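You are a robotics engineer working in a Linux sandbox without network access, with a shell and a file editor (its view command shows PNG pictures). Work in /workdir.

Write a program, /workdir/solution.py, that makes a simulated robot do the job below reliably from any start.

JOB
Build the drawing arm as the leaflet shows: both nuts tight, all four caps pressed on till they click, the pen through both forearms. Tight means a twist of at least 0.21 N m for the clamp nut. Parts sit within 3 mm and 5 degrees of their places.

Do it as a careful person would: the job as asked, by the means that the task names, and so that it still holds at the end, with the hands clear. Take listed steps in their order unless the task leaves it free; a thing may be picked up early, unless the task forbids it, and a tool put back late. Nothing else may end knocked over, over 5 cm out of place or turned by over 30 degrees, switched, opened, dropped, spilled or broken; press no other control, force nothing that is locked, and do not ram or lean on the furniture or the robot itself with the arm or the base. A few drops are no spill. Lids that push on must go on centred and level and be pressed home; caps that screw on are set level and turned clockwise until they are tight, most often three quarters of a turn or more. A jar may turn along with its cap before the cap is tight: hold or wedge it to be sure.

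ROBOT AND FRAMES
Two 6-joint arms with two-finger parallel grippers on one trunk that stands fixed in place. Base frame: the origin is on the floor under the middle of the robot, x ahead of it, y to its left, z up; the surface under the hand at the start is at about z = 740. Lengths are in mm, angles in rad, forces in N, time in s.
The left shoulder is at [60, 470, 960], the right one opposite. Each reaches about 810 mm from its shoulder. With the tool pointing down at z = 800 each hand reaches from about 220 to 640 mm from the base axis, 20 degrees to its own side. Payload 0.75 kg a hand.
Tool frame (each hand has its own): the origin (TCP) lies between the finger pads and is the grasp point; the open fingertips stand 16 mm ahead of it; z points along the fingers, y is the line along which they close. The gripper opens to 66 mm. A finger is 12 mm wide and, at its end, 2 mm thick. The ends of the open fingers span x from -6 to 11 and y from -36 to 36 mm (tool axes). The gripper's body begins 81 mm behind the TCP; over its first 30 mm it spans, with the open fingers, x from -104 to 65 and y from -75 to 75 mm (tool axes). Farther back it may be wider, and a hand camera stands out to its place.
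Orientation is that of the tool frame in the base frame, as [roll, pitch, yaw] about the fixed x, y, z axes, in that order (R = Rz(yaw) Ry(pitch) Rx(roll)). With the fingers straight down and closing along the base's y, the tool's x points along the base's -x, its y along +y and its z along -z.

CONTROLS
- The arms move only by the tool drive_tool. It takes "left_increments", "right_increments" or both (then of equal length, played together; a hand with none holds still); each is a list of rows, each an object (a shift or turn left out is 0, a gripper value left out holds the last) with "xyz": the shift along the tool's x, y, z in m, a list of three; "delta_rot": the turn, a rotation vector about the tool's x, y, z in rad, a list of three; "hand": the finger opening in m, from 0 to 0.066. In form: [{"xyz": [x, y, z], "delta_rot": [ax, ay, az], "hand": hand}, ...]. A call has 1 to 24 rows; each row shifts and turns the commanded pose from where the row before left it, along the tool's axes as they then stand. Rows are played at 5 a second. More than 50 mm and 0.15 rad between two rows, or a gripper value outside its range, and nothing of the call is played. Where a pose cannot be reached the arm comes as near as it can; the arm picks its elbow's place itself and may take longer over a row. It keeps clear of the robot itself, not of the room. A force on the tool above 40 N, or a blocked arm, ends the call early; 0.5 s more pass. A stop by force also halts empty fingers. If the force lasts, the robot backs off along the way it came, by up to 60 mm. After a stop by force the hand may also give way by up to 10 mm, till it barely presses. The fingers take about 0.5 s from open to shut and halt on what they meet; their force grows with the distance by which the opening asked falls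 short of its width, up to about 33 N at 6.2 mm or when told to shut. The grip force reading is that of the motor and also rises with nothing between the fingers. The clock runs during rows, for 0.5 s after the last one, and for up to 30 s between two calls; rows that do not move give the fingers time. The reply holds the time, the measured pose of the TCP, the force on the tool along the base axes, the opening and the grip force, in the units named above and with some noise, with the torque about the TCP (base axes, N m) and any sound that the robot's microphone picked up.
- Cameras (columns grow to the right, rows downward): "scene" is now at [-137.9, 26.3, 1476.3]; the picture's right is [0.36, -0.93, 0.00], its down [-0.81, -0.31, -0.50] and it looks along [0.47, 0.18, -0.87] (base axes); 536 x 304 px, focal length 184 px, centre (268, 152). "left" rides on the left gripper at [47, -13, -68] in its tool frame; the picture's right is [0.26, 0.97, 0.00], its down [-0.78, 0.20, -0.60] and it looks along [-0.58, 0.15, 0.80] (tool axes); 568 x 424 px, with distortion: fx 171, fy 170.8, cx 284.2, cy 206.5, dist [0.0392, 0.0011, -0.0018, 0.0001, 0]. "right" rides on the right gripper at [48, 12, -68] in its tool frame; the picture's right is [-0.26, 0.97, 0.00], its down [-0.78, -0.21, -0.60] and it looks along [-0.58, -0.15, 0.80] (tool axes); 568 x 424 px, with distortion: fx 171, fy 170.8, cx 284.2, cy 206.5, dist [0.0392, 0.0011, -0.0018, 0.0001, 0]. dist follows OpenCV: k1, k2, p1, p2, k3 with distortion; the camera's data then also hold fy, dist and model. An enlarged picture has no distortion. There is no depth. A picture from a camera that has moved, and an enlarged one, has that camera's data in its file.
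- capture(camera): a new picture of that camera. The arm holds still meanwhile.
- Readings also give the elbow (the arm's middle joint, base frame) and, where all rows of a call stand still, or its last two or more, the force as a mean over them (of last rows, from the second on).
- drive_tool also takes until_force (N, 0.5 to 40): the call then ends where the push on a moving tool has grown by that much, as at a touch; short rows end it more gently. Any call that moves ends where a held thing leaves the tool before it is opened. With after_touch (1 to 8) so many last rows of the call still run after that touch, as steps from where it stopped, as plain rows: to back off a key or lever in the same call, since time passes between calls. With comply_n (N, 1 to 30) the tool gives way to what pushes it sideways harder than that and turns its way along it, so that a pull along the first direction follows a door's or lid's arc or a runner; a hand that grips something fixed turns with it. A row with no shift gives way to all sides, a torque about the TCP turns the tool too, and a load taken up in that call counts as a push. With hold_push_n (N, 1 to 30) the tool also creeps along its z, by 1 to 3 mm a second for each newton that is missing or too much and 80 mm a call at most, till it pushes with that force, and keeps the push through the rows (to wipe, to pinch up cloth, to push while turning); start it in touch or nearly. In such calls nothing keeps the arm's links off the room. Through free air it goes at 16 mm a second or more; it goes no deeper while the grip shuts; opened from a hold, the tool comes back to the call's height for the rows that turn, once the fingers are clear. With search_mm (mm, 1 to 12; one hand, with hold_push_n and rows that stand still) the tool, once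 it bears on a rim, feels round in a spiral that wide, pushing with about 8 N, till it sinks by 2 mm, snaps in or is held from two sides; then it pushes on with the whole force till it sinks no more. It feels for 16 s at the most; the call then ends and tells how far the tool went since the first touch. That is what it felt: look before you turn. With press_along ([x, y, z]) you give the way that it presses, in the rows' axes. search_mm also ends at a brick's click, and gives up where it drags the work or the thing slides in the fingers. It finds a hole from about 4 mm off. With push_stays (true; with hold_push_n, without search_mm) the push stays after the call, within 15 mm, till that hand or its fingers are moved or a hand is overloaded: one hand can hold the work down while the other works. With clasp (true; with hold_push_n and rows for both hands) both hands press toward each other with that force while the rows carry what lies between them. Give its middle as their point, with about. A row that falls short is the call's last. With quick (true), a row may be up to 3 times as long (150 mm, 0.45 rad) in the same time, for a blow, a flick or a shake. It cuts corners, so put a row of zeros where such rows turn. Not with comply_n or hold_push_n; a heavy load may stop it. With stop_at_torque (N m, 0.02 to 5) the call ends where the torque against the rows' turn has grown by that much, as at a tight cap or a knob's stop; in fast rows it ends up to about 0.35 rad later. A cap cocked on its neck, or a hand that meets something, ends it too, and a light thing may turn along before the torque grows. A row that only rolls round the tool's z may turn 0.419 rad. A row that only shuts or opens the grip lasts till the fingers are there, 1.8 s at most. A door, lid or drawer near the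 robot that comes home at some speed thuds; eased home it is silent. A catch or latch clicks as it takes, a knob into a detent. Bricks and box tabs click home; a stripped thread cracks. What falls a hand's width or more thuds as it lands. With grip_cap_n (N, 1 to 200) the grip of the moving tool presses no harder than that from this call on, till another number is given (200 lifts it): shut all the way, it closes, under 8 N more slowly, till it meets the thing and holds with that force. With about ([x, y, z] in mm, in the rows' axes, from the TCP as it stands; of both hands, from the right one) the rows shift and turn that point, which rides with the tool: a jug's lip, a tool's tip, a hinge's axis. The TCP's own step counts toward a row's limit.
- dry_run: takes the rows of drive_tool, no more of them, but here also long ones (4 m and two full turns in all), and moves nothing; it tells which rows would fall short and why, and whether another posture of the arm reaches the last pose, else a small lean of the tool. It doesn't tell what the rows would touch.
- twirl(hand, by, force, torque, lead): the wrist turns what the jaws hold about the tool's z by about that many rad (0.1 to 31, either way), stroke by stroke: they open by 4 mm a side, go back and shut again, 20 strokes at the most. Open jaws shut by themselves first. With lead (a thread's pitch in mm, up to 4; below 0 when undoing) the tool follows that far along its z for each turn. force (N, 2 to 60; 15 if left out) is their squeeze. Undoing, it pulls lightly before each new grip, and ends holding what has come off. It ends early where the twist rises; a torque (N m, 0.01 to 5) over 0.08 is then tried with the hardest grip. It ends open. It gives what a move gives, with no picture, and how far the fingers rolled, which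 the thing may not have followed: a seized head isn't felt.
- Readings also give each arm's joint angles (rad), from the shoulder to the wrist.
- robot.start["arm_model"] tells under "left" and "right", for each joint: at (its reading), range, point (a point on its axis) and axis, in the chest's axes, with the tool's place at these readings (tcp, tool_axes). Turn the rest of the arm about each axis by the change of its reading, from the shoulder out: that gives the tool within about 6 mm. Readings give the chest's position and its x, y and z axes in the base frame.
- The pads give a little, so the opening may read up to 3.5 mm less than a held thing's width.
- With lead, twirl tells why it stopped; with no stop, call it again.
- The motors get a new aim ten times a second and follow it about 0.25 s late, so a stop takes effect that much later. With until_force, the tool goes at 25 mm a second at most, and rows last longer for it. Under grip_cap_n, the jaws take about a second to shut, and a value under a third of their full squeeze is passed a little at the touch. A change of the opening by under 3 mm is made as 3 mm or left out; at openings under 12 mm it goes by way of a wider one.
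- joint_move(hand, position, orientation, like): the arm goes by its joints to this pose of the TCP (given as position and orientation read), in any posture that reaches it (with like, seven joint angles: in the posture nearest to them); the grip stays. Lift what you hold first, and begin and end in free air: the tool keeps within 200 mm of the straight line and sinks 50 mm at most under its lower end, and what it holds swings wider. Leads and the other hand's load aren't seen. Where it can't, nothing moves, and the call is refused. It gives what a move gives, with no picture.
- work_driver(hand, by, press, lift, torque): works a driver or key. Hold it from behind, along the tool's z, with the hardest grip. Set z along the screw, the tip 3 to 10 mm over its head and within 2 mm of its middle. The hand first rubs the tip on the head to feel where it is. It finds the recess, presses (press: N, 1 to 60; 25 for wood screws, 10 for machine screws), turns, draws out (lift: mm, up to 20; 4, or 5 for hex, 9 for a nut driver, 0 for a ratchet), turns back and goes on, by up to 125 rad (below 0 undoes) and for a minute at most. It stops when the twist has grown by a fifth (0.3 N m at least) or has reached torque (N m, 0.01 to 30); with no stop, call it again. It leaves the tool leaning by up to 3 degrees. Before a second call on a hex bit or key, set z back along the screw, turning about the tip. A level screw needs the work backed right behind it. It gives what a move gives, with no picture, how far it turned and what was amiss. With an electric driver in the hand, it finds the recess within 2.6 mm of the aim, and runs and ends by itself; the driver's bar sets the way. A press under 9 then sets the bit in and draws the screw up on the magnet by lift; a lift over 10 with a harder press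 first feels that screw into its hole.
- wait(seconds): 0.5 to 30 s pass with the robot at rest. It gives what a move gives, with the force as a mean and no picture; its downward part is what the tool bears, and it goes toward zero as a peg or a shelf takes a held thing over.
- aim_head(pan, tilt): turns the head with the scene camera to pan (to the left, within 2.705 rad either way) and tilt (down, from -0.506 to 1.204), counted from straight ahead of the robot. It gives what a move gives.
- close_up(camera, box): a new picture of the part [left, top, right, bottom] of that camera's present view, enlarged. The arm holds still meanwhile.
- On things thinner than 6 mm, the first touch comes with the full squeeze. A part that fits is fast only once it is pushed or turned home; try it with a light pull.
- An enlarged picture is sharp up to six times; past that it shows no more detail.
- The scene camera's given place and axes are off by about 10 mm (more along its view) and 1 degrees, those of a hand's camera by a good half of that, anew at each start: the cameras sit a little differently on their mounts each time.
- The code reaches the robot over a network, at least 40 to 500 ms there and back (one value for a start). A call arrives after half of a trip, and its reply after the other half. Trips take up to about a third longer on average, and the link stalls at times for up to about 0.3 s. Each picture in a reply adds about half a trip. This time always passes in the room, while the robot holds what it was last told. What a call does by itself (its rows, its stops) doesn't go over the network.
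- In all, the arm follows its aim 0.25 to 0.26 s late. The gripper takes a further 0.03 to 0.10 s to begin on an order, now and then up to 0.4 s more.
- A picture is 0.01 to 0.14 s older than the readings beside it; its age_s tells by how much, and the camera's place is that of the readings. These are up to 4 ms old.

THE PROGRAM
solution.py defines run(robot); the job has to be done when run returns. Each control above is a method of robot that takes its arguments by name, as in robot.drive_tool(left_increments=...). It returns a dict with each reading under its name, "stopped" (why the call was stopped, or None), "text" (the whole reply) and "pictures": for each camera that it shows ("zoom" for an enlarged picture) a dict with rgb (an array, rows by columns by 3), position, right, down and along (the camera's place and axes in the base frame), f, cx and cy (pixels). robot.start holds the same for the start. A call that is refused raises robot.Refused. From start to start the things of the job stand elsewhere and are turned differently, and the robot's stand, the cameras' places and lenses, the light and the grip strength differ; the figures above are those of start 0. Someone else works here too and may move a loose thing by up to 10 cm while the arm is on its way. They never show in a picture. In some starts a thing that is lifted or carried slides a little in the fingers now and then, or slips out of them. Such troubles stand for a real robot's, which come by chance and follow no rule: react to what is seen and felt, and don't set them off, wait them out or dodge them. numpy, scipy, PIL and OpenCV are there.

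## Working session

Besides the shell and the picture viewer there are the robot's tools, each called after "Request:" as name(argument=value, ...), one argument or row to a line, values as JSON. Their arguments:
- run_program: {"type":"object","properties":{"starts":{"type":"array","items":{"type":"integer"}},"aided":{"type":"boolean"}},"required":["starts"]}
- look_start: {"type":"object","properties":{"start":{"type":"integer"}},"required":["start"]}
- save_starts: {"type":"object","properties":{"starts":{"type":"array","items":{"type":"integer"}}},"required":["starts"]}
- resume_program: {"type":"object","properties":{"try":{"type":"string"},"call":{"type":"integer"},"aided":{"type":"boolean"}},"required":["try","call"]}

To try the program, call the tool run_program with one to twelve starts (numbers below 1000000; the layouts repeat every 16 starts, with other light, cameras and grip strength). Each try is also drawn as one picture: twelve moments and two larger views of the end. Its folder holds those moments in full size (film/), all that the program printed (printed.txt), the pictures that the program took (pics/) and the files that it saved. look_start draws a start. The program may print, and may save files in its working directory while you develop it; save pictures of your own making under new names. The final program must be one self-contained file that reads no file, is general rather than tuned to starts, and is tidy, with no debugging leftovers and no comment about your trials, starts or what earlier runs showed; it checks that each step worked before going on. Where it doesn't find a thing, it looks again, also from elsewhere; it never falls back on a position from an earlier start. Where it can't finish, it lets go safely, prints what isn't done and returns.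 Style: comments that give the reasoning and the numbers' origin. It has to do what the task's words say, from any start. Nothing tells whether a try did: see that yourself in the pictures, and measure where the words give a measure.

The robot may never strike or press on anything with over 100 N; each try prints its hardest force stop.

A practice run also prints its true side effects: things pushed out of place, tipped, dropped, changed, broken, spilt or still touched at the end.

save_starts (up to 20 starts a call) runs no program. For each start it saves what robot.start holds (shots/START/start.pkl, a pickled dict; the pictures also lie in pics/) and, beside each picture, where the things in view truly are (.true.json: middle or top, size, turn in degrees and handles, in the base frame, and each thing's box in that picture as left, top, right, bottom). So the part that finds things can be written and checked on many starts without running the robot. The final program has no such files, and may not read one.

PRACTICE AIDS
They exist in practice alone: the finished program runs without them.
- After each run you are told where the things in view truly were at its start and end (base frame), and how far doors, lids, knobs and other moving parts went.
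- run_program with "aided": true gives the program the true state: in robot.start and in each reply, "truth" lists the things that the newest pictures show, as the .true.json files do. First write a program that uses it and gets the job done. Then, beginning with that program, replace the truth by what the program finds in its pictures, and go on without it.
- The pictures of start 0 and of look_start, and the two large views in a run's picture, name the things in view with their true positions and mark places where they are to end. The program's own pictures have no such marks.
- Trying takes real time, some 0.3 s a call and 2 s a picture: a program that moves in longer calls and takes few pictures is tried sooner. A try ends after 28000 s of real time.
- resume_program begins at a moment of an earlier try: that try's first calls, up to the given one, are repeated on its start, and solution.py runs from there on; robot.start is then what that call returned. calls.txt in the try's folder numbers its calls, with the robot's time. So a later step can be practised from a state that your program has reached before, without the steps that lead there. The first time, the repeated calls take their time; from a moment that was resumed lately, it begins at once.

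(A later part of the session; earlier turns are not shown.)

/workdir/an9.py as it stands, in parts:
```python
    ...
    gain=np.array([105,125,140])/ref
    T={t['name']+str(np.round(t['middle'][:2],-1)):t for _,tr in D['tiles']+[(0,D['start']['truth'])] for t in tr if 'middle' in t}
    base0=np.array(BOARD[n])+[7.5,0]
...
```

```bash
cd /workdir; python3 -c "
import pickle
D=pickle.load(open('runs/012_start0/log.pkl','rb'))
print(D['start']['truth'][:2]); print(D['tiles'][3][1][:1])
"; ls shots/0 shots/0/pics
```

```text
[{'name': 'drawing slate', 'centre': [365.0, 300.0, 761.0], 'size': [110.0, 56.0, 6.0], 'yaw': -90.0, 'tilt': 0, 'foot_top_z': [758.0, 764.0]}, {'name': 'servo motor', 'centre': [291.0, 183.0, 780.0], 'size': [20.0, 40.0, 60.0], 'yaw': -28.0, 'tilt': 0, 'foot_top_z': [750.0, 810.0]}]
[{'name': 'drawing slate', 'centre': [365.0, 300.0, 761.0], 'size': [110.0, 56.0, 6.0], 'yaw': -90.0, 'tilt': 0, 'foot_top_z': [758.0, 764.0]}]
shots/0:
pics
start.pkl

shots/0/pics:
000_left.json
000_left.png
000_left.true.json
000_right.json
000_right.png
000_right.true.json
000_scene.json
000_scene.png
000_scene.true.json
```

```bash
cd /workdir; sed -i "s/'middle'/'centre'/g" an9.py; python3 an9.py | grep ';'
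```

```text
   drawisla 213/0.04/1.03; servomot 242/0.04/0.26; upperarm 50/0.77/1.01; spacerin 211/0.05/0.98; footefor 218/0.69/0.90; servomot 223/0.08/0.25; upperarm 50/0.75/1.03; spacerin 4/0.00/0.63; plainfor 25/0.77/0.96; clampbar 219/0.05/0.65; feltpen 133/0.63/0.52; shaftcap 134/0.54/0.72; elbowcap 2/0.68/0.81; clampnut 271/0.55/0.79; shaftcap 134/0.55/0.73; elbowcap 2/0.70/0.83; 
   drawisla 238/0.05/1.04; servomot 225/0.10/0.26; upperarm 50/0.77/0.99; spacerin 225/0.03/1.01; footefor 218/0.70/0.89; servomot 52/0.61/0.27; upperarm 51/0.75/0.99; spacerin 225/0.04/0.96; plainfor 25/0.77/0.98; clampbar 219/0.04/0.63; feltpen 134/0.63/0.51; shaftcap 135/0.52/0.75; elbowcap 1/0.66/0.67; clampnut 270/0.56/0.75; shaftcap 135/0.52/0.73; elbowcap 2/0.70/0.88; 
   drawisla 224/0.07/1.04; servomot 85/0.59/0.27; upperarm 51/0.72/0.96; spacerin 226/0.06/0.99; footefor 219/0.70/0.88; servomot 0/0.00/0.00; upperarm 51/0.70/0.97; spacerin 224/0.07/0.95; plainfor 25/0.76/0.94; clampbar 220/0.05/0.62; feltpen 134/0.63/0.50; shaftcap 135/0.53/0.70; elbowcap 1/0.67/0.88; clampnut 270/0.56/0.78; shaftcap 134/0.54/0.72; elbowcap 1/0.64/0.79; 
   drawisla 238/0.03/1.09; servomot 222/0.10/0.24; upperarm 49/0.80/1.05; spacerin 231/0.02/1.02; footefor 219/0.70/0.91; servomot 230/0.09/0.26; upperarm 49/0.80/1.06; spacerin 234/0.01/0.67; plainfor 24/0.76/1.00; clampbar 214/0.05/0.65; feltpen 133/0.61/0.53; shaftcap 134/0.54/0.75; elbowcap 2/0.69/0.80; clampnut 271/0.56/0.79; shaftcap 135/0.54/0.75; elbowcap 1/0.63/0.87; 
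   drawisla 215/0.04/1.08; servomot 228/0.09/0.38; upperarm 49/0.83/1.03; spacerin 194/0.03/0.89; footefor 219/0.71/0.89; servomot 242/0.08/0.21; upperarm 49/0.81/1.04; spacerin 99/0.01/0.64; plainfor 25/0.79/0.99; clampbar 206/0.03/0.63; feltpen 132/0.63/0.51; shaftcap 134/0.56/0.73; elbowcap 2/0.70/0.84; clampnut 270/0.58/0.78; shaftcap 134/0.56/0.75; elbowcap 0/0.58/0.90; 
   drawisla 227/0.05/1.06; servomot 237/0.11/0.24; upperarm 50/0.80/1.01; spacerin 215/0.06/1.05; footefor 219/0.70/0.89; servomot 247/0.10/0.23; upperarm 50/0.79/1.01; spacerin 215/0.06/0.92; plainfor 25/0.78/0.99; clampbar 230/0.04/0.63; feltpen 134/0.63/0.50; shaftcap 134/0.53/0.71; elbowcap 360/0.59/0.94; clampnut 270/0.57/0.76; shaftcap 134/0.54/0.74; elbowcap 1/0.66/0.93; 
```

```bash
cd /workdir && ls -la && wc -l src/*.py t/*.py *.py
```

```text
total 172
drwxr-xr-x  9 agent agent  4096 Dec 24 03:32 .
drwxr-xr-x 22 root  root   4096 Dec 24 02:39 ..
-rw-r--r--  1 agent agent  1075 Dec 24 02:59 an1.py
-rw-r--r--  1 agent agent  1357 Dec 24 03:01 an2.py
-rw-r--r--  1 agent agent  1168 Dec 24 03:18 an3.py
-rw-r--r--  1 agent agent  1780 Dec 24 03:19 an4.py
-rw-r--r--  1 agent agent  1540 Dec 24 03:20 an5.py
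-rw-r--r--  1 agent agent  2104 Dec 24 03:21 an6.py
-rw-r--r--  1 agent agent  1529 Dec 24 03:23 an7.py
-rw-r--r--  1 agent agent   773 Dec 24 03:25 an8.py
-rw-r--r--  1 agent agent  1687 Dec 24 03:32 an9.py
-rw-r--r--  1 agent agent  2998 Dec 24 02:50 ba0.py
-rw-r--r--  1 agent agent   222 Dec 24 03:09 build.py
-rw-r--r--  1 agent agent  3009 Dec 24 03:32 dev.py
-rwxr-xr-x  1 agent agent   106 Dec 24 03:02 last.sh
-rw-r--r--  1 agent agent  2594 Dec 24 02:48 lib0.py
-rw-r--r--  1 agent agent 11220 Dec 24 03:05 lib1.py
-rw-r--r--  1 agent agent  2047 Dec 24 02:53 m_base.py
-rw-r--r--  1 agent agent  2885 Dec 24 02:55 m_parts.py
-rw-r--r--  1 agent agent  1074 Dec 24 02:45 mont.py
-rw-r--r--  1 agent agent  1991 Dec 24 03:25 old_chain.py
drwxr-xr-x  2 agent agent  4096 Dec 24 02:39 pics
-rw-r--r--  1 agent agent   680 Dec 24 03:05 plot.py
drwxr-xr-x 21 agent agent  4096 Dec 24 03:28 runs
drwxr-xr-x 18 agent agent  4096 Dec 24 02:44 shots
-rw-r--r--  1 agent agent 40585 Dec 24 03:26 solution.py
drwxr-xr-x  2 agent agent  4096 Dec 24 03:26 src
drwxr-xr-x  3 agent agent  4096 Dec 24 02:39 start0
drwxr-xr-x  2 agent agent  4096 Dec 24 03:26 t
-rw-r--r--  1 agent agent   452 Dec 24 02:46 tri.py
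drwxr-xr-x  2 agent agent  4096 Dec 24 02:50 v
   224 src/a_geom.py
   160 src/b_vision.py
   102 src/c_kit.py
   231 src/d_arm.py
    56 src/e_calibrate.py
    20 t/cal.py
    35 t/cal2.py
     3 t/dbg.py
    43 t/ilc.py
    48 t/rig.py
    20 an1.py
    19 an2.py
    23 an3.py
    31 an4.py
    28 an5.py
    39 an6.py
    30 an7.py
    15 an8.py
    30 an9.py
    42 ba0.py
     4 build.py
    56 dev.py
    58 lib0.py
   252 lib1.py
    30 m_base.py
    40 m_parts.py
    18 mont.py
    41 old_chain.py
    12 plot.py
   810 solution.py
    12 tri.py
  2532 total
```

```bash
cd /workdir && cat src/a_geom.py src/b_vision.py
```

```text
import functools
import itertools
import math

import cv2
import numpy as np
from scipy.optimize import least_squares
from scipy.spatial.transform import Rotation

# ----------------------------------------------------------------------------------------------
# Poses: 4 x 4 matrices, lengths in mm.
# ----------------------------------------------------------------------------------------------

X, Y, Z = np.eye(3)
inv = np.linalg.inv
rad = np.radians


def norm(v):
    return float(np.linalg.norm(v))


def unit(v):
    return v / np.maximum(np.linalg.norm(v, axis=-1, keepdims=True), 1e-12)


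def wrap(angle, period=2 * np.pi):
    return (angle + period / 2) % period - period / 2


def frame(place=(0, 0, 0), axes=np.eye(3)):
    pose = np.eye(4)
    pose[:3, :3], pose[:3, 3] = axes, place
    return pose


def shift(x=0.0, y=0.0, z=0.0):
    return frame((x, y, z))


def turn(vector):
    return frame(axes=cv2.Rodrigues(np.asarray(vector, float))[0])


def flat(x, y, z, yaw=0.0):
    """The pose of something that stands level."""
    return shift(x, y, z) @ turn(Z * yaw)


def at(pose, points):
    return np.asarray(points, float) @ pose[:3, :3].T + pose[:3, 3]


def yaw_of(pose):
    return float(np.arctan2(pose[1, 0] - pose[0, 1], pose[0, 0] + pose[1, 1]))


def tilt_of(pose):
    return float(np.arccos(np.clip(pose[2, 2], -1, 1)))


def twist(pose):
    """A pose as six numbers: its shift and its rotation vector."""
    return np.r_[pose[:3, 3], Rotation.from_matrix(pose[:3, :3]).as_rotvec()]


def untwist(six):
    return frame(six[:3], Rotation.from_rotvec(six[3:]).as_matrix())


def gap(a, b):
    """The shift and the turn, both in the outer axes, that lead from pose a to pose b."""
    return np.r_[b[:3, 3] - a[:3, 3], Rotation.from_matrix(b[:3, :3] @ a[:3, :3].T).as_rotvec()]


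def moved(pose, six):
    """The pose after a shift and a turn about its own origin, both given in the outer axes."""
    return frame(pose[:3, 3] + six[:3], turn(six[3:])[:3, :3] @ pose[:3, :3])


def cross(a, b):
    return np.array([a[1] * b[2] - a[2] * b[1], a[2] * b[0] - a[0] * b[2], a[0] * b[1] - a[1] * b[0]])


def angle_about(axis, a, b):
    """The turn about an axis that brings a as near to b as it can."""
    return math.atan2(axis @ cross(a, b), a @ b - (a @ axis) * (b @ axis))


def swing(a, b):
    """The shortest turn that takes direction a to direction b."""
    axis = np.cross(a, b)
    return turn(unit(axis) * np.arctan2(norm(axis), a @ b))


# ----------------------------------------------------------------------------------------------
# Shapes: solids that hide things, and edges that a camera can see.
# ----------------------------------------------------------------------------------------------

class Shape:
    """A rigid thing made of convex blocks and upright cylinders, in its own frame."""

    def __init__(self, spacing=1.5):
        self.spacing = spacing
        self.blocks, self.cylinders = [], []
        # One row a sample: point, tangent, the normals of the two faces that meet there, rounding.
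        self.edges = np.zeros((0, 13))
        self.corners = np.zeros((0, 3))

    def _add(self, points, *rest):
        n = len(points)
        columns = [np.broadcast_to(c, (n, 3)) for c in rest[:3]] + [np.full((n, 1), rest[3])]
        self.edges = np.vstack([self.edges, np.hstack([points] + columns)])

    def line(self, a, b, face1, face2, rounding=0.0):
        a, b = np.asarray(a, float), np.asarray(b, float)
        n = max(2, int(round(norm(b - a) / self.spacing)))
        steps = (np.arange(n)[:, None] + 0.5) / n
        self._add(a + steps * (b - a), unit(b - a), face1, face2, rounding)
        return self

    def rim(self, x, y, z, radius, up=1, hole=False, rounding=0.0):
        n = max(20, int(2 * np.pi * radius / self.spacing))
        angle = np.arange(n) * 2 * np.pi / n
        out = np.c_[np.cos(angle), np.sin(angle), 0 * angle]
        self._add([x, y, z] + radius * out, np.cross(Z, out), up * Z, -out if hole else out, rounding)
        return self

    def box(self, xs, ys, zs, rounding=0.0, pose=np.eye(4), solid=True):
        limits = np.sort(np.array([xs, ys, zs], float), axis=1)
        axes = pose[:3, :3].T
        for k in range(3):
            i, j = (k + 1) % 3, (k + 2) % 3
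            for si in (0, 1):
                for sj in (0, 1):
                    ends = np.zeros((2, 3))
                    ends[:, k] = limits[k] + [rounding, -rounding]
                    ends[:, i], ends[:, j] = limits[i, si], limits[j, sj]
                    self.line(*at(pose, ends), axes[i] * (2 * si - 1), axes[j] * (2 * sj - 1), rounding)
        corners = at(pose, np.array(np.meshgrid(*limits)).reshape(3, -1).T)
        if solid:
            normals = np.vstack([axes, -axes])
            self.blocks.append((normals, (corners @ normals.T).max(0)))
            self.corners = np.vstack([self.corners, corners])
        return self

    def taper(self, foot, head):
        """A convex solid between two polygons with as many corners each."""
        corners, n = np.vstack([foot, head]).astype(float), len(foot)
        faces = [list(range(n)), list(range(n, 2 * n))] + [[k, (k + 1) % n, n + (k + 1) % n, n + k] for k in range(n)]
        normals = np.array([np.linalg.svd(corners[f] - corners[f].mean(0))[2][2] for f in faces])
        normals *= np.sign(((np.array([corners[f].mean(0) for f in faces]) - corners.mean(0)) * normals).sum(1))[:, None]
        for i, j in itertools.combinations(range(n + 2), 2):
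            shared = sorted(set(faces[i]) & set(faces[j]))
            if len(shared) == 2:
                self.line(*corners[shared], normals[i], normals[j])
        self.blocks.append((normals, (corners @ normals.T).max(0)))
        self.corners = np.vstack([self.corners, corners])
        return self

    def cylinder(self, x, y, radius, z0, z1, rounding=0.0):
        self.cylinders.append((x, y, radius, z0, z1))
        angle = np.arange(8) * np.pi / 4
        ring = np.c_[x + radius * np.cos(angle), y + radius * np.sin(angle)]
        self.corners = np.vstack([self.corners] + [np.c_[ring, np.full(8, z)] for z in (z0, z1)])
        return self.rim(x, y, z0, radius, -1, rounding=rounding).rim(x, y, z1, radius, rounding=rounding)

    def holds(self, points, margin):
        """Whether any of the points lies in this shape, grown by the margin."""
        for normals, offsets in self.blocks:
            if (points @ normals.T < offsets + margin).all(1).any():
                return True
        for x, y, radius, z0, z1 in self.cylinders:
            if ((np.hypot(points[:, 0] - x, points[:, 1] - y) < radius + margin)
                    & (points[:, 2] > z0 - margin) & (points[:, 2] < z1 + margin)).any():
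                return True
        return False

    def hides(self, points, eye, margin):
        """Which points this shape, grown by the margin, hides from the eye (all in its frame)."""
        way = eye - points
        hidden = np.zeros(len(points), bool)
        with np.errstate(divide='ignore', invalid='ignore'):
            for normals, offsets in self.blocks:
                rate = way @ normals.T + 1e-12
                t = (offsets + margin - points @ normals.T) / rate
                hidden |= np.where(rate < 0, t, 0).max(1).clip(0) < np.where(rate > 0, t, 1).min(1).clip(None, 1)
            for x, y, radius, z0, z1 in self.cylinders:
                off = points[:, :2] - [x, y]
                a, b = (way[:, :2] ** 2).sum(1) + 1e-12, (off * way[:, :2]).sum(1)
                root = np.sqrt(b * b - a * ((off ** 2).sum(1) - (radius + margin) ** 2))
                ends = np.sort((np.array([z0 - margin, z1 + margin]) - points[:, 2:]) / (way[:, 2:] + 1e-12))
                hidden |= (np.maximum((-b - root) / a, ends[:, 0]).clip(0)
                           < np.minimum((-b + root) / a, ends[:, 1]).clip(None, 1))
        return hidden

    def seen_edges(self, eye):
        """The edge samples that face the eye: points, tangents, and whether each is on the outline."""
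        point, tangent, face1, face2 = np.split(self.edges[:, :12], 4, axis=1)
        rounding = self.edges[:, 12:]
        sight = unit(eye - point)
        front1, front2 = (face1 * sight).sum(1) > 0.03, (face2 * sight).sum(1) > 0.03
        outline = front1 ^ front2
        middle = unit(face1 + face2)
        across = unit(np.cross(tangent, sight))
        flip = np.where((across * middle).sum(1, keepdims=True) < 0, -1, 1)
        # A rounded edge shows where the line of sight grazes it, or else at its middle.
        point = point - rounding * (face1 + face2 - np.where(outline[:, None], across * flip, middle))
        keep = front1 | front2
        points, tangents, outlines = [point[keep]], [(tangent * flip)[keep]], [outline[keep]]
        for x, y, radius, z0, z1 in self.cylinders:
            off = eye[:2] - [x, y]
            n = int((z1 - z0) / self.spacing)
            if norm(off) > radius and n > 1:
                for side in (1, -1):
                    angle = np.arctan2(off[1], off[0]) + side * np.arccos(radius / norm(off))
                    height = z0 + (np.arange(n) + 0.5) / n * (z1 - z0)
                    points.append(np.c_[np.full((n, 2), [x, y] + radius * np.array([np.cos(angle), np.sin(angle)])),
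                                        height])
                    tangents.append(np.tile(side * Z, (n, 1)))
                    outlines.append(np.ones(n, bool))
        point, tangent, outline = np.vstack(points), np.vstack(tangents), np.concatenate(outlines)
        keep = ~self.hides(point, eye, -0.45)
        return point[keep], tangent[keep], outline[keep]
# ----------------------------------------------------------------------------------------------
# Pictures, and fitting shapes to the edges in them.
# ----------------------------------------------------------------------------------------------

class View:
    """One enlarged (so undistorted) picture with its camera's pose."""

    def __init__(self, picture):
        self.rgb = picture['rgb']
        self.f, self.centre = picture['f'], np.array([picture['cx'], picture['cy']])
        self.size = np.array(self.rgb.shape[1::-1])
        self.pose = camera_pose(picture)
        self.smooth = cv2.GaussianBlur(self.rgb.astype(np.float32), (0, 0), 0.8)
        self.blockers = []  # (shape, pose, margin) of what rides with the camera
        self.responses = {}

    def pixels(self, points):
        """Pixel places of points given in the camera's frame."""
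        return self.centre + self.f * points[..., :2] / np.maximum(points[..., 2:], 1.0)

    def project(self, points):
        return self.pixels(at(inv(self.pose), points))

    def on_level(self, pixel, height):
        """Where the rays through these pixels meet a level plane."""
        pixel = np.asarray(pixel, float)
        way = np.concatenate([(pixel - self.centre) / self.f, np.ones_like(pixel[..., :1])], -1) @ self.pose[:3, :3].T
        return self.pose[:3, 3] + way * (height - self.pose[2, 3]) / way[..., 2:]

    def inside(self, pixel, margin=3):
        return ((pixel > margin) & (pixel < self.size - 1 - margin)).all(-1)

    def sample(self, pixel, image=None):
        pixel = pixel.astype(np.float32)
        return cv2.remap(self.smooth if image is None else image, pixel[..., 0], pixel[..., 1],
                         cv2.INTER_LINEAR, borderMode=cv2.BORDER_REPLICATE)


def camera_pose(picture):
    axes = np.array([picture['right'], picture['down'], picture['along']]).T
    return frame(picture['position'], Rotation.from_matrix(axes).as_matrix())


def edge_samples(view, shape, pose, blockers=()):
    """Visible edge samples: points in the shape's frame, pixels, outward pixel normals, outline flags."""
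    to_camera = inv(view.pose) @ pose
    point, tangent, outline = shape.seen_edges(inv(to_camera)[:3, 3])
    seen = at(to_camera, point)
    pixel = view.pixels(seen)
    along = view.pixels(at(to_camera, point + 0.1 * tangent)) - pixel
    # An edge that points nearly at the camera is too short in the picture to be measured.
    keep = view.inside(pixel) & (seen[:, 2] > 10) & (np.linalg.norm(along, axis=1) > 0.025 * view.f / seen[:, 2])
    for other, other_pose, margin in [*view.blockers, *blockers]:
        index = np.flatnonzero(keep)
        keep[index] = ~other.hides(at(inv(other_pose) @ pose, point[index]),
                                   at(inv(other_pose), view.pose[:3, 3]), margin)
    normal = unit(along[:, ::-1] * [-1, 1])
    return point[keep], pixel[keep], normal[keep], outline[keep]


def edge_candidates(view, pixel, normal, reach):
    """The four clearest colour steps along each normal: their offsets (px) and strengths (0 to 1)."""
    offsets = np.arange(-reach - 2, reach + 3, 1.0)
    line = pixel[:, None] + offsets[:, None] * normal[:, None]
    side = normal[:, None, ::-1] * [1, -1]
    colour = sum(view.sample(line + k * side) for k in (-1.5, 0, 1.5)) / 3
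    step = np.linalg.norm(colour[:, 2:] - colour[:, :-2], axis=2)
    # Steps in a dark place are smaller, so they are measured against the brightness there.
    contrast = step / (colour[:, 1:-1].mean(2) + 40)
    a, b, c = step[:, :-2], step[:, 1:-1], step[:, 2:]
    peak = (b > a) & (b >= c)
    strength = np.where(peak, contrast[:, 1:-1], 0)
    place = offsets[2:-2] + 0.5 * (a - c) / np.minimum(a - 2 * b + c, -1e-6)
    best = np.argsort(-strength, axis=1)[:, :4]
    strength = np.take_along_axis(strength, best, 1)
    return np.take_along_axis(place, best, 1), np.clip((strength - 0.03) / 0.15, 0, 1)


def fit(sights, pose, spread, reaches=(8, 4, 3), prior=None):
    """Refines the pose of a rigid group so that its edges lie on the pictures' edges.

    sights: (view, shape, the shape's pose in the group, blockers) for each shape and picture.
    spread: the doubt of the prior pose along and about the group's axes (mm, rad).
    Returns the pose, the share of the edge samples that found an edge within about a pixel, and
    the information (inverse covariance) of the pose in the group's axes.
    """
    prior = pose if prior is None else prior
    stiffness = np.diag(1 / np.square(np.maximum(spread, 1e-5)))
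    share, hessian = 0.0, stiffness
    for reach in reaches:
        matches = []
        for view, shape, offset, blockers in sights:
            point, pixel, normal, _ = edge_samples(view, shape, pose @ offset, blockers)
            if len(point):
                matches.append((view, at(offset, point), pixel, normal) + edge_candidates(view, pixel, normal, reach))
        if not matches:
            return pose, 0.0, stiffness
        for width in np.geomspace(max(reach / 2, 1.0), max(reach / 5, 0.6), 5):
            hessian, gradient = stiffness.copy(), stiffness @ twist(inv(pose) @ prior)
            hits = []
            for view, point, pixel, normal, place, strength in matches:
                to_camera = inv(view.pose) @ pose
                seen = at(to_camera, point)
                miss = place - ((view.pixels(seen) - pixel) * normal).sum(1, keepdims=True)
                weight = strength * np.exp(-0.5 * (miss / width) ** 2)
                hits.append(((strength > 0.05) & (np.abs(miss) < 1.3)).any(1))
                weight /= weight.sum(1, keepdims=True) + 0.15
                slope = np.c_[normal, -(normal * seen[:, :2]).sum(1) / seen[:, 2]] * view.f / seen[:, 2:]
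                slope = slope @ to_camera[:3, :3]
                jacobian = np.c_[slope, np.cross(point, slope)]
                # Neighbouring samples share their errors, so each counts as if good to 2 px only.
                hessian += jacobian.T @ (jacobian * weight.sum(1, keepdims=True)) / (2 * max(width, 1)) ** 2
                gradient += jacobian.T @ (weight * miss).sum(1) / (2 * max(width, 1)) ** 2
            pose = pose @ untwist(np.linalg.solve(hessian, gradient))
            share = float(np.concatenate(hits).mean())
    return pose, share, hessian


def edge_maps(view, step):
    """For eight directions, how clear an edge of that direction lies at or next to each pixel (0 to 1)."""
    if step not in view.responses:
        small = cv2.resize(view.smooth, None, fx=1 / step, fy=1 / step, interpolation=cv2.INTER_AREA)
        across, down = (cv2.Sobel(small, -1, *order) / 4 for order in ((1, 0), (0, 1)))
        maps = []
        for angle in np.arange(8) * np.pi / 8:
            c, s = math.cos(angle), math.sin(angle)
            response = np.linalg.norm(c * across + s * down, axis=2) - np.linalg.norm(c * down - s * across, axis=2)
            response = cv2.dilate(np.clip(response / (small.mean(2) + 40) / 0.2, 0, 1), np.ones((3, 3)))
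            maps.append(np.pad(cv2.GaussianBlur(response, (0, 0), 1.2), 64))
        view.responses[step] = maps
    return view.responses[step]


def slide(view, shape, pose, reach, blockers=()):
    """Shifts a shape across the picture, by up to reach mm, to where it lies best on edges: (score, pose)."""
    _, pixel, normal, _ = edge_samples(view, shape, pose, blockers)
    if len(pixel) < 10:
        return 0.0, pose
    depth = at(inv(view.pose) @ pose, shape.corners.mean(0))[2]
    step = 1 if np.ptp(pixel, axis=0).max() < 60 else 2
    n = int(np.clip(reach * view.f / depth / step, 1, 60))
    maps, every = edge_maps(view, step), len(pixel) // 300 + 1
    sector = np.round(np.arctan2(normal[:, 1], normal[:, 0]) * 8 / np.pi).astype(int) % 8
    corner = np.round((pixel + 0.5) / step - 0.5).astype(int) + 64 - n
    score = np.mean([maps[k][v:v + 2 * n + 1, u:u + 2 * n + 1] for k, (u, v) in zip(sector[::every], corner[::every])], 0)
    v, u = np.unravel_index(score.argmax(), score.shape)
    return float(score.max()), frame(view.pose[:3, :2] @ [u - n, v - n] * step * depth / view.f) @ pose


def stitch(pictures):
    """One picture from enlarged ones that a camera took without moving."""
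    f = min(picture['f'] for picture in pictures)
    spans = np.array([(np.array([[0, 0], p['rgb'].shape[1::-1]]) - [p['cx'], p['cy']]) * f / p['f'] for p in pictures])
    centre, size = -spans[:, 0].min(0), (spans[:, 1].max(0) - spans[:, 0].min(0)).astype(int)
    rgb = np.zeros((size[1], size[0], 3), np.uint8)
    for p in pictures:
        scale = f / p['f']
        warp = np.c_[scale * np.eye(2), centre - scale * np.array([p['cx'], p['cy']])]
        cv2.warpAffine(p['rgb'], warp, tuple(size), rgb, borderMode=cv2.BORDER_TRANSPARENT)
    return {**pictures[0], 'rgb': rgb, 'f': f, 'cx': centre[0], 'cy': centre[1]}
```

```bash
cd /workdir && cat src/c_kit.py src/d_arm.py
```

```text
# ----------------------------------------------------------------------------------------------
# The kit. Sizes were measured on close-ups of the parts. A part's frame has z up as it is built
# in, with the origin on its underside, on the axis of the hole that it is put on by.
# The base's frame has its origin under the plate's middle and x toward the studs.
# ----------------------------------------------------------------------------------------------

TABLE, MAT = 740.0, 750.0          # the table's top, and that of the mat which the kit lies on
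STUD = np.array([67.0, 57.2])      # the left stud; the right side mirrors the left one
POCKET = np.array([52.7, 30.1])    # the left pocket's middle
SLATE_X = -76.2                    # the middle between the slate's guides
SHAFT_X = -10.0                    # a servo's shaft, from the servo's middle
UPPER, FORE = 65.0, 105.0          # from joint to joint on an upper arm and on a forearm


def base_shape():
    shape = Shape().box((-117.5, 117.5), (-100, 100), (2, 10), 0.8).box((90, 114), (-40, 40), (10, 22), 1.5)
    for side in (1, -1):
        x, y = STUD * [1, side]
        shape.cylinder(x, y, 7, 10, 45.2).cylinder(x, y, 4, 45.2, 68.1).rim(x, y, 69, 3)
        pocket = shift(*POCKET * [1, side])
        shape.box((-23.4, 23.4), (-13.35, 13.35), (10, 22), 0.3, pocket, solid=False)
        for k in (1, -1):
            shape.line(*at(pocket, [(-20.4, k * 10.4, 22), (20.4, k * 10.4, 22)]), Z, -k * Y)
            shape.line(*at(pocket, [(k * 20.4, -10.4, 22), (k * 20.4, 10.4, 22)]), Z, -k * X)
            shape.blocks += Shape().box((-23.4, 23.4), (k * 10.4, k * 13.35), (10, 22), 0, pocket).blocks
            shape.blocks += Shape().box((k * 20.4, k * 23.4), (-13.35, 13.35), (10, 22), 0, pocket).blocks
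            shape.box((SLATE_X + k * 28.8, SLATE_X + k * 33.8), (side * 30.2, side * 50), (10, 14), 0.3)
        shape.box((SLATE_X - 20, SLATE_X + 20), (side * 55.9, side * 60.9), (10, 14), 0.3)
    return shape


def servo_shape():
    shape = Shape(1).box((-20, 20), (-10, 10), (0, 36), 1).cylinder(SHAFT_X, 0, 7.5, 36, 38)
    shape.box((-3.7, 3.7), (-3.7, 3.7), (38, 51.2), 0, flat(SHAFT_X, 0, 0, np.pi / 4))
    shape.cylinder(SHAFT_X, 0, 2.8, 51.2, 59).rim(SHAFT_X, 0, 60, 1.8)
    for z, k in itertools.product((14.3, 25.3), (1, -1)):  # the purple band
        shape.line((-19, k * 10, z), (19, k * 10, z), k * Y, k * Y).line((k * 20, -9, z), (k * 20, 9, z), k * X, k * X)
    return shape


def upper_arm_shape():
    shape = Shape(1).box((-9, 9), (-9, 9), (0, 14), 0.3).box((9, UPPER), (-9, 9), (0, 8), 0.6)
    shape.cylinder(UPPER, 0, 9, 0, 8, 0.5).cylinder(UPPER, 0, 4, 8, 34.8).rim(UPPER, 0, 36, 2.8)
    for k in range(4):
        a, b, inward = at(turn(Z * k * np.pi / 2), [(3.9, -3.9, 14), (3.9, 3.9, 14), -X])
        shape.line(a, b, Z, inward)
    return shape


def forearm_shape(foot):
    shape = Shape(1).box((5, FORE - 8), (-7, 7), (0, 10), 0.8)
    shape.cylinder(0, 0, 9, 0, 10, 0.4).cylinder(FORE, 0, 11, 0, 10, 0.4)
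    shape.rim(0, 0, 10, 4.2, hole=True, rounding=0.3).rim(FORE, 0, 10, 6, hole=True, rounding=0.3)
    return shape.cylinder(82.4, 0, 2.4, -40, 0, 0.8) if foot else shape


def cap_shape(radius):
    return Shape(1).cylinder(0, 0, radius, 0, 10.8).rim(0, 0, 7.6, radius).rim(0, 0, 0, 3.5, -1, hole=True)


def bush_shape(radius, hole, low, high, rounding):
    shape = Shape(1).cylinder(0, 0, radius, low, high, rounding)
    return shape.rim(0, 0, high, hole, hole=True, rounding=rounding).rim(0, 0, low, hole, -1, True, rounding)


def bar_shape():
    shape = Shape(1).box((-70, 70), (-9, 9), (0, 8), 0.4)
    return shape.rim(STUD[1], 0, 8, 4.6, hole=True).rim(-STUD[1], 0, 8, 4.6, hole=True)


SHAPES = {
    'base': base_shape(),
    'servo': servo_shape(),
    'slate': Shape().box((-55, 55), (-28, 28), (0, 6), 0.6),
    'bar': bar_shape(),
    'nut': bush_shape(14, 4.4, 2, 14, 0),
    'upper arm': upper_arm_shape(),
    'shaft cap': cap_shape(9),
    'ring': bush_shape(9, 4.2, 0, 10, 0.4),
    'footed forearm': forearm_shape(True),
    'plain forearm': forearm_shape(False),
    'elbow cap': cap_shape(7.5),
    'pen': Shape(1).cylinder(0, 0, 5.5, 14, 105, 1.5),
}


@functools.lru_cache(None)
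def fingers_shape(opening):
    """Both fingers in the tool's frame: a wedge at the tip, and a thicker root behind it."""
    shape = Shape(2)
    for side in (1, -1):
        def section(z, x0, x1, thickness):
            inner, outer = side * (opening / 2 + 0.2), side * (opening / 2 + 0.2 + thickness)
            return [(x0, inner, z), (x1, inner, z), (x1, outer, z), (x0, outer, z)]
        shape.taper(section(16, -1.6, 8.2, 2.5), section(-35, -11.3, 21.2, 13.7))
        shape.taper(section(-35, -11.3, 27, 15), section(-55, -16, 31, 20))
        shape.taper(section(-55, -16, 31, 20), section(-81, -20, 22, 20))
    return shape


# The gripper's body as the robot's description bounds it, and the hand camera on its stalk.
PALM = Shape(6).box((-104, 65), (-75, 75), (-200, -81)).box((34, 66), (-30, 30), (-92, -58))
# ----------------------------------------------------------------------------------------------
# The arms.
# ----------------------------------------------------------------------------------------------

DOWN = frame(axes=np.diag([-1.0, 1.0, -1.0]))  # fingers down, closing along y, camera on the robot's side
STRETCH = 585.0  # most from shoulder to wrist; fully stretched (606) friction reads as a 40 N load
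TURNING = [0, 1, 3, 4, 5, 6]  # the third of the seven listed joints is a dummy


class Trouble(Exception):
    """A step did not work out."""


class Chain:
    """An arm's six joints (waist, shoulder, elbow, roll, pitch, twist), from the robot's arm model."""

    def __init__(self, model, chest):
        self.home = np.array(model['at'])[TURNING]
        self.range = np.array(model['range'])[TURNING]
        self.points = at(chest, np.array(model['point'])[TURNING])
        self.axes = unit(np.array(model['axis'])[TURNING] @ chest[:3, :3].T)
        self.tool = chest @ frame(model['tcp'], Rotation.from_matrix(np.array(model['tool_axes']).T).as_matrix())
        self.shoulder, elbow, wrist = self.points[[1, 2, 4]]
        self.upper, self.lower = elbow - self.shoulder, wrist - elbow
        self.wrist_in_tool = at(inv(self.tool), wrist)

    def forward(self, angles):
        """The tool's pose, and how its place and turn (base axes) change with each joint."""
        pose, points, axes = np.eye(4), [], []
        for point, axis, angle in zip(self.points, self.axes, angles - self.home):
            points.append(at(pose, point))
            axes.append(pose[:3, :3] @ axis)
            spin = turn(axis * angle)[:3, :3]
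            pose = pose @ frame(point - spin @ point, spin)
        pose = pose @ self.tool
        return pose, np.hstack([np.cross(axes, pose[:3, 3] - points), axes]).T

    def stretch(self, pose):
        return norm(at(pose, self.wrist_in_tool) - self.shoulder)

    def inverse(self, pose):
        """The joint angles for a pose. The model's axes meet only nearly; a second pass takes out what that leaves."""
        angles = self.rough_inverse(pose)
        return angles + wrap(angles - self.rough_inverse(self.forward(angles)[0]))

    def rough_inverse(self, pose):
        """Closed form, with the elbow up and the wrist bent the way it is at the start."""
        axes, change = self.axes, np.zeros(6)
        way = at(pose, self.wrist_in_tool) - self.shoulder
        change[0] = angle_about(axes[0], self.upper + self.lower, way)
        spin = turn(axes[0] * change[0])[:3, :3]
        a, b = norm(self.upper), norm(self.lower)
        bend = angle_about(axes[2], self.upper, self.lower)
        change[2] = math.copysign(math.acos(np.clip((way @ way - a * a - b * b) / (2 * a * b), -1, 1)), bend) - bend
        elbow = turn(axes[2] * change[2])[:3, :3]
        change[1] = angle_about(axes[1], self.upper + elbow @ self.lower, way @ spin)
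        rest = (spin @ turn(axes[1] * change[1])[:3, :3] @ elbow).T @ pose[:3, :3]
        change[3] = angle_about(axes[3], self.tool[:3, 2], rest[:, 2])
        rest = turn(-axes[3] * change[3])[:3, :3] @ rest
        change[4] = angle_about(axes[4], self.tool[:3, 2], rest[:, 2])
        rest = turn(-axes[4] * change[4])[:3, :3] @ rest
        change[5] = angle_about(axes[5], self.tool[:3, 0], rest[:, 0])
        return wrap(self.home + change)


class Link:
    """The robot, and its newest reply."""

    def __init__(self, robot):
        self.robot, self.reply = robot, robot.start

    def call(self, name, **arguments):
        reply = getattr(self.robot, name)(**arguments)
        self.reply = {**self.reply, **reply}
        return reply


class Arm:
    """One arm, steered in true poses: it allows for its readings' errors and for its joints' friction."""

    # Joint stiffness (N mm / rad), from how far each joint lags its aim when the tool presses.
    STIFFNESS = np.array([200, 400, 400, 40, 100, 15]) * 1e3

    def __init__(self, link, side):
        self.link, self.side, self.sign = link, side, 1 if side == 'left' else -1
        start = link.robot.start
        self.chain = Chain(start['arm_model'][side], frame(start['chest position'], np.array(start['chest axes']).T))
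        self.lens = start['pictures'][side]
        self.given_mount = inv(self.read()) @ camera_pose(self.lens)
        # What the calibration finds: where the arm's foot and camera sit, and each joint's zero.
        self.foot, self.mount, self.zero = np.eye(4), self.given_mount, np.zeros(6)
        # Friction: where each joint comes to rest, less its aim, after turning up and after turning down.
        self.lag = np.array([[-3, -1, -5, -2, -3, -3], [3, 34, 5, 2, 3, 3]]) * 1e-3
        self.aim = self.read()
        self.load = None

    def read(self):
        reply = self.link.reply
        return frame(reply[self.side + '_position'], Rotation.from_euler('xyz', reply[self.side + '_orientation']).as_matrix())

    @property
    def angles(self):
        return self.chain.inverse(self.read())

    @property
    def opening(self):
        return self.link.reply[self.side + '_opening']

    @property
    def pose(self):
        return self.pose_at(self.angles)

    def pose_at(self, angles):
        return self.foot @ self.chain.forward(angles + self.zero)[0]

    def angles_for(self, pose):
        return self.chain.inverse(inv(self.foot) @ pose) - self.zero

    def strain(self, pose):
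        """How near a pose is to the arm's limits: 0 at ease, 1 at a limit, more beyond."""
        stretch = (self.chain.stretch(pose) - STRETCH) / 60 + 1
        if stretch > 1:
            return stretch
        angles = self.chain.rough_inverse(pose)
        room = np.minimum(angles - self.chain.range[:, 0], self.chain.range[:, 1] - angles).min()
        # A straight wrist, or a forearm rolled far over, makes small moves of the tool large ones of the joints.
        return max(0.0, stretch, 1.25 - room / 0.4, 2 - angles[4] / 0.35, abs(angles[3]) / 0.6 - 1.5)

    def play(self, aims, opening=None, **options):
        """Sends aims (as read) to the robot, one a row, with more rows between them where they lie far apart."""
        rows, last = [], self.aim
        for aim in aims:
            way = gap(last, aim)
            count = int(max(norm(way[:3]) / 48, norm(way[3:]) / 0.145)) + 1
            for pose in [moved(last, way * (k + 1) / count) for k in range(count)]:
                step = twist(inv(last) @ pose)
                rows.append({'xyz': (step[:3] / 1000).tolist(), 'delta_rot': step[3:].tolist()})
                last = pose
        if opening is not None:
            rows[0]['hand'] = float(np.clip(opening, 0, 66)) / 1000
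        for first in range(0, len(rows), 24):
            reply = self.link.call('drive_tool', **{self.side + '_increments': rows[first:first + 24]}, **options)
            if reply['stopped']:
                self.aim = self.read()
                raise Trouble(f'the {self.side} arm was stopped: {reply["stopped"]}')
        self.aim = last

    def follow(self, path, force=None, rest=1, learn=False, **options):
        """Runs through joint angles, aiming each joint past its goal by as much as its friction holds it back.

        force: what the tool is to exert at the end (N, base axes); the aims are wound up by that much.
        """
        aims, last, sense = [], self.angles, np.zeros(6)
        for k, angles in enumerate(path):
            sense = np.where(np.abs(angles - last) > 4e-4, np.sign(angles - last), sense)
            last = np.where(np.abs(angles - last) > 4e-4, angles, last)
            jacobian = self.chain.forward(angles)[1]
            # The shoulder's friction grows with the weight's lever; its lag is kept for a lever of 500 mm.
            scale = np.array([1, np.clip(abs(jacobian[2, 1]) / 500, 0.6, 1.15), 1, 1, 1, 1])
            aim = angles - scale * (self.lag.mean(0) + sense * (self.lag[0] - self.lag[1]) / 2)
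            if force is not None:
                aim = aim + jacobian[:3].T @ force / self.STIFFNESS * (k + 1) / len(path)
            aims.append(self.chain.forward(aim)[0])
        self.play(aims + aims[-1:] * rest, **options)
        if learn:
            miss = np.clip((self.angles - path[-1]) / scale, -0.01, 0.01)
            self.lag += 0.5 * miss * [sense > 0, sense < 0]

    def line(self, a, b, step):
        way = gap(a, b)
        count = int(max(norm(way[:3]), norm(way[3:]) * 250) / step) + 1
        return [self.angles_for(moved(a, way * (k + 1) / count)) for k in range(count)]

    def glide(self, pose, step=12.0, **options):
        """A straight move, at so many mm a row."""
        self.follow(self.line(self.pose, pose, step), **options)

    def drop_in(self, pose, rise=6.0):
        """Comes down onto a pose so that every joint arrives turning the way that a further descent turns it."""
        angles = self.angles_for(pose)
        back = self.angles_for(shift(z=rise) @ pose) - angles
        back = np.where(back < -2e-3, -1, 1) * np.maximum(np.abs(back), [0.005, 0.008, 0.008, 0.008, 0.008, 0.008])
        self.follow([angles + share * back for share in (1.3, 1.3, 1, 0.6, 0.25, 0)], learn=True)

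    def settle(self, pose, tolerance=0.5, tries=6, point=(0, 0, 12)):
        """Drops in until a point of the tool is that near its goal sideways; the arm's scatter is about 0.5 mm."""
        for _ in range(tries):
            self.drop_in(pose)
            miss = at(pose, point) - at(self.pose, point)
            if norm(miss[:2]) < tolerance and abs(miss[2]) < 2 * tolerance and norm(gap(self.pose, pose)[3:]) < 0.012:
                break

    def grip(self, opening, **options):
        """Moves the fingers alone."""
        self.play([self.aim] * 3, opening, **options)

    def swing_to(self, angles, **options):
        """A move by the joints, which leaves the tool no lower than the straight way between the ends' heights."""
        first = self.angles
        count = int((np.abs(angles - first) / [0.075, 0.075, 0.09, 0.14, 0.14, 0.14]).max()) + 1
        self.follow([first + (angles - first) * (k + 1) / count for k in range(count)], **options)

    def sync(self, angles):
        """Goes to joint angles by an absolute order, after which the robot's aim is known exactly."""
        self.aim = self.chain.forward(angles)[0]
        self.link.call('joint_move', hand=self.side, position=self.aim[:3, 3].tolist(),
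                       orientation=Rotation.from_matrix(self.aim[:3, :3]).as_euler('xyz').tolist(),
                       like=np.insert(angles, 2, 0).tolist())

    def look(self, points, margin=0.0):
        """An enlarged picture from the hand's camera that takes in these points, with its true pose."""
        box = zoom_box(self.lens, at(inv(self.pose @ self.mount), points), margin)
        view = View(self.link.call('close_up', camera=self.side, box=box)['pictures']['zoom'])
        view.angles = self.chain.inverse(view.pose @ inv(self.given_mount))
        tool = self.pose_at(view.angles)
        view.pose, view.tool = tool @ self.mount, tool
        view.blockers = [(fingers_shape(round(self.opening)), tool, 0.8)]
        return view


def zoom_box(lens, points, margin):
    """The part of a camera's picture that holds these points (camera frame) with a margin (mm) round them."""
    size = np.array(lens['rgb'].shape[1::-1])
    depth = np.maximum(points[:, 2:], 20)
    ray = points[:, :2] / depth
    pixel = ray * (1 + lens.get('dist', [0])[0] * (ray ** 2).sum(1, keepdims=True)) * lens['f'] + [lens['cx'], lens['cy']]
    low = (pixel - margin * lens['f'] / depth).min(0).clip(0, size)
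    high = (pixel + margin * lens['f'] / depth).max(0).clip(0, size)
    half = size * np.clip(((high - low) / size).max(), 1 / 6, 1) / 2  # past six times a picture gains nothing
    middle = np.clip((low + high) / 2, half, size - half)
    return [int(v) for v in np.r_[middle - half, middle + half]]
```

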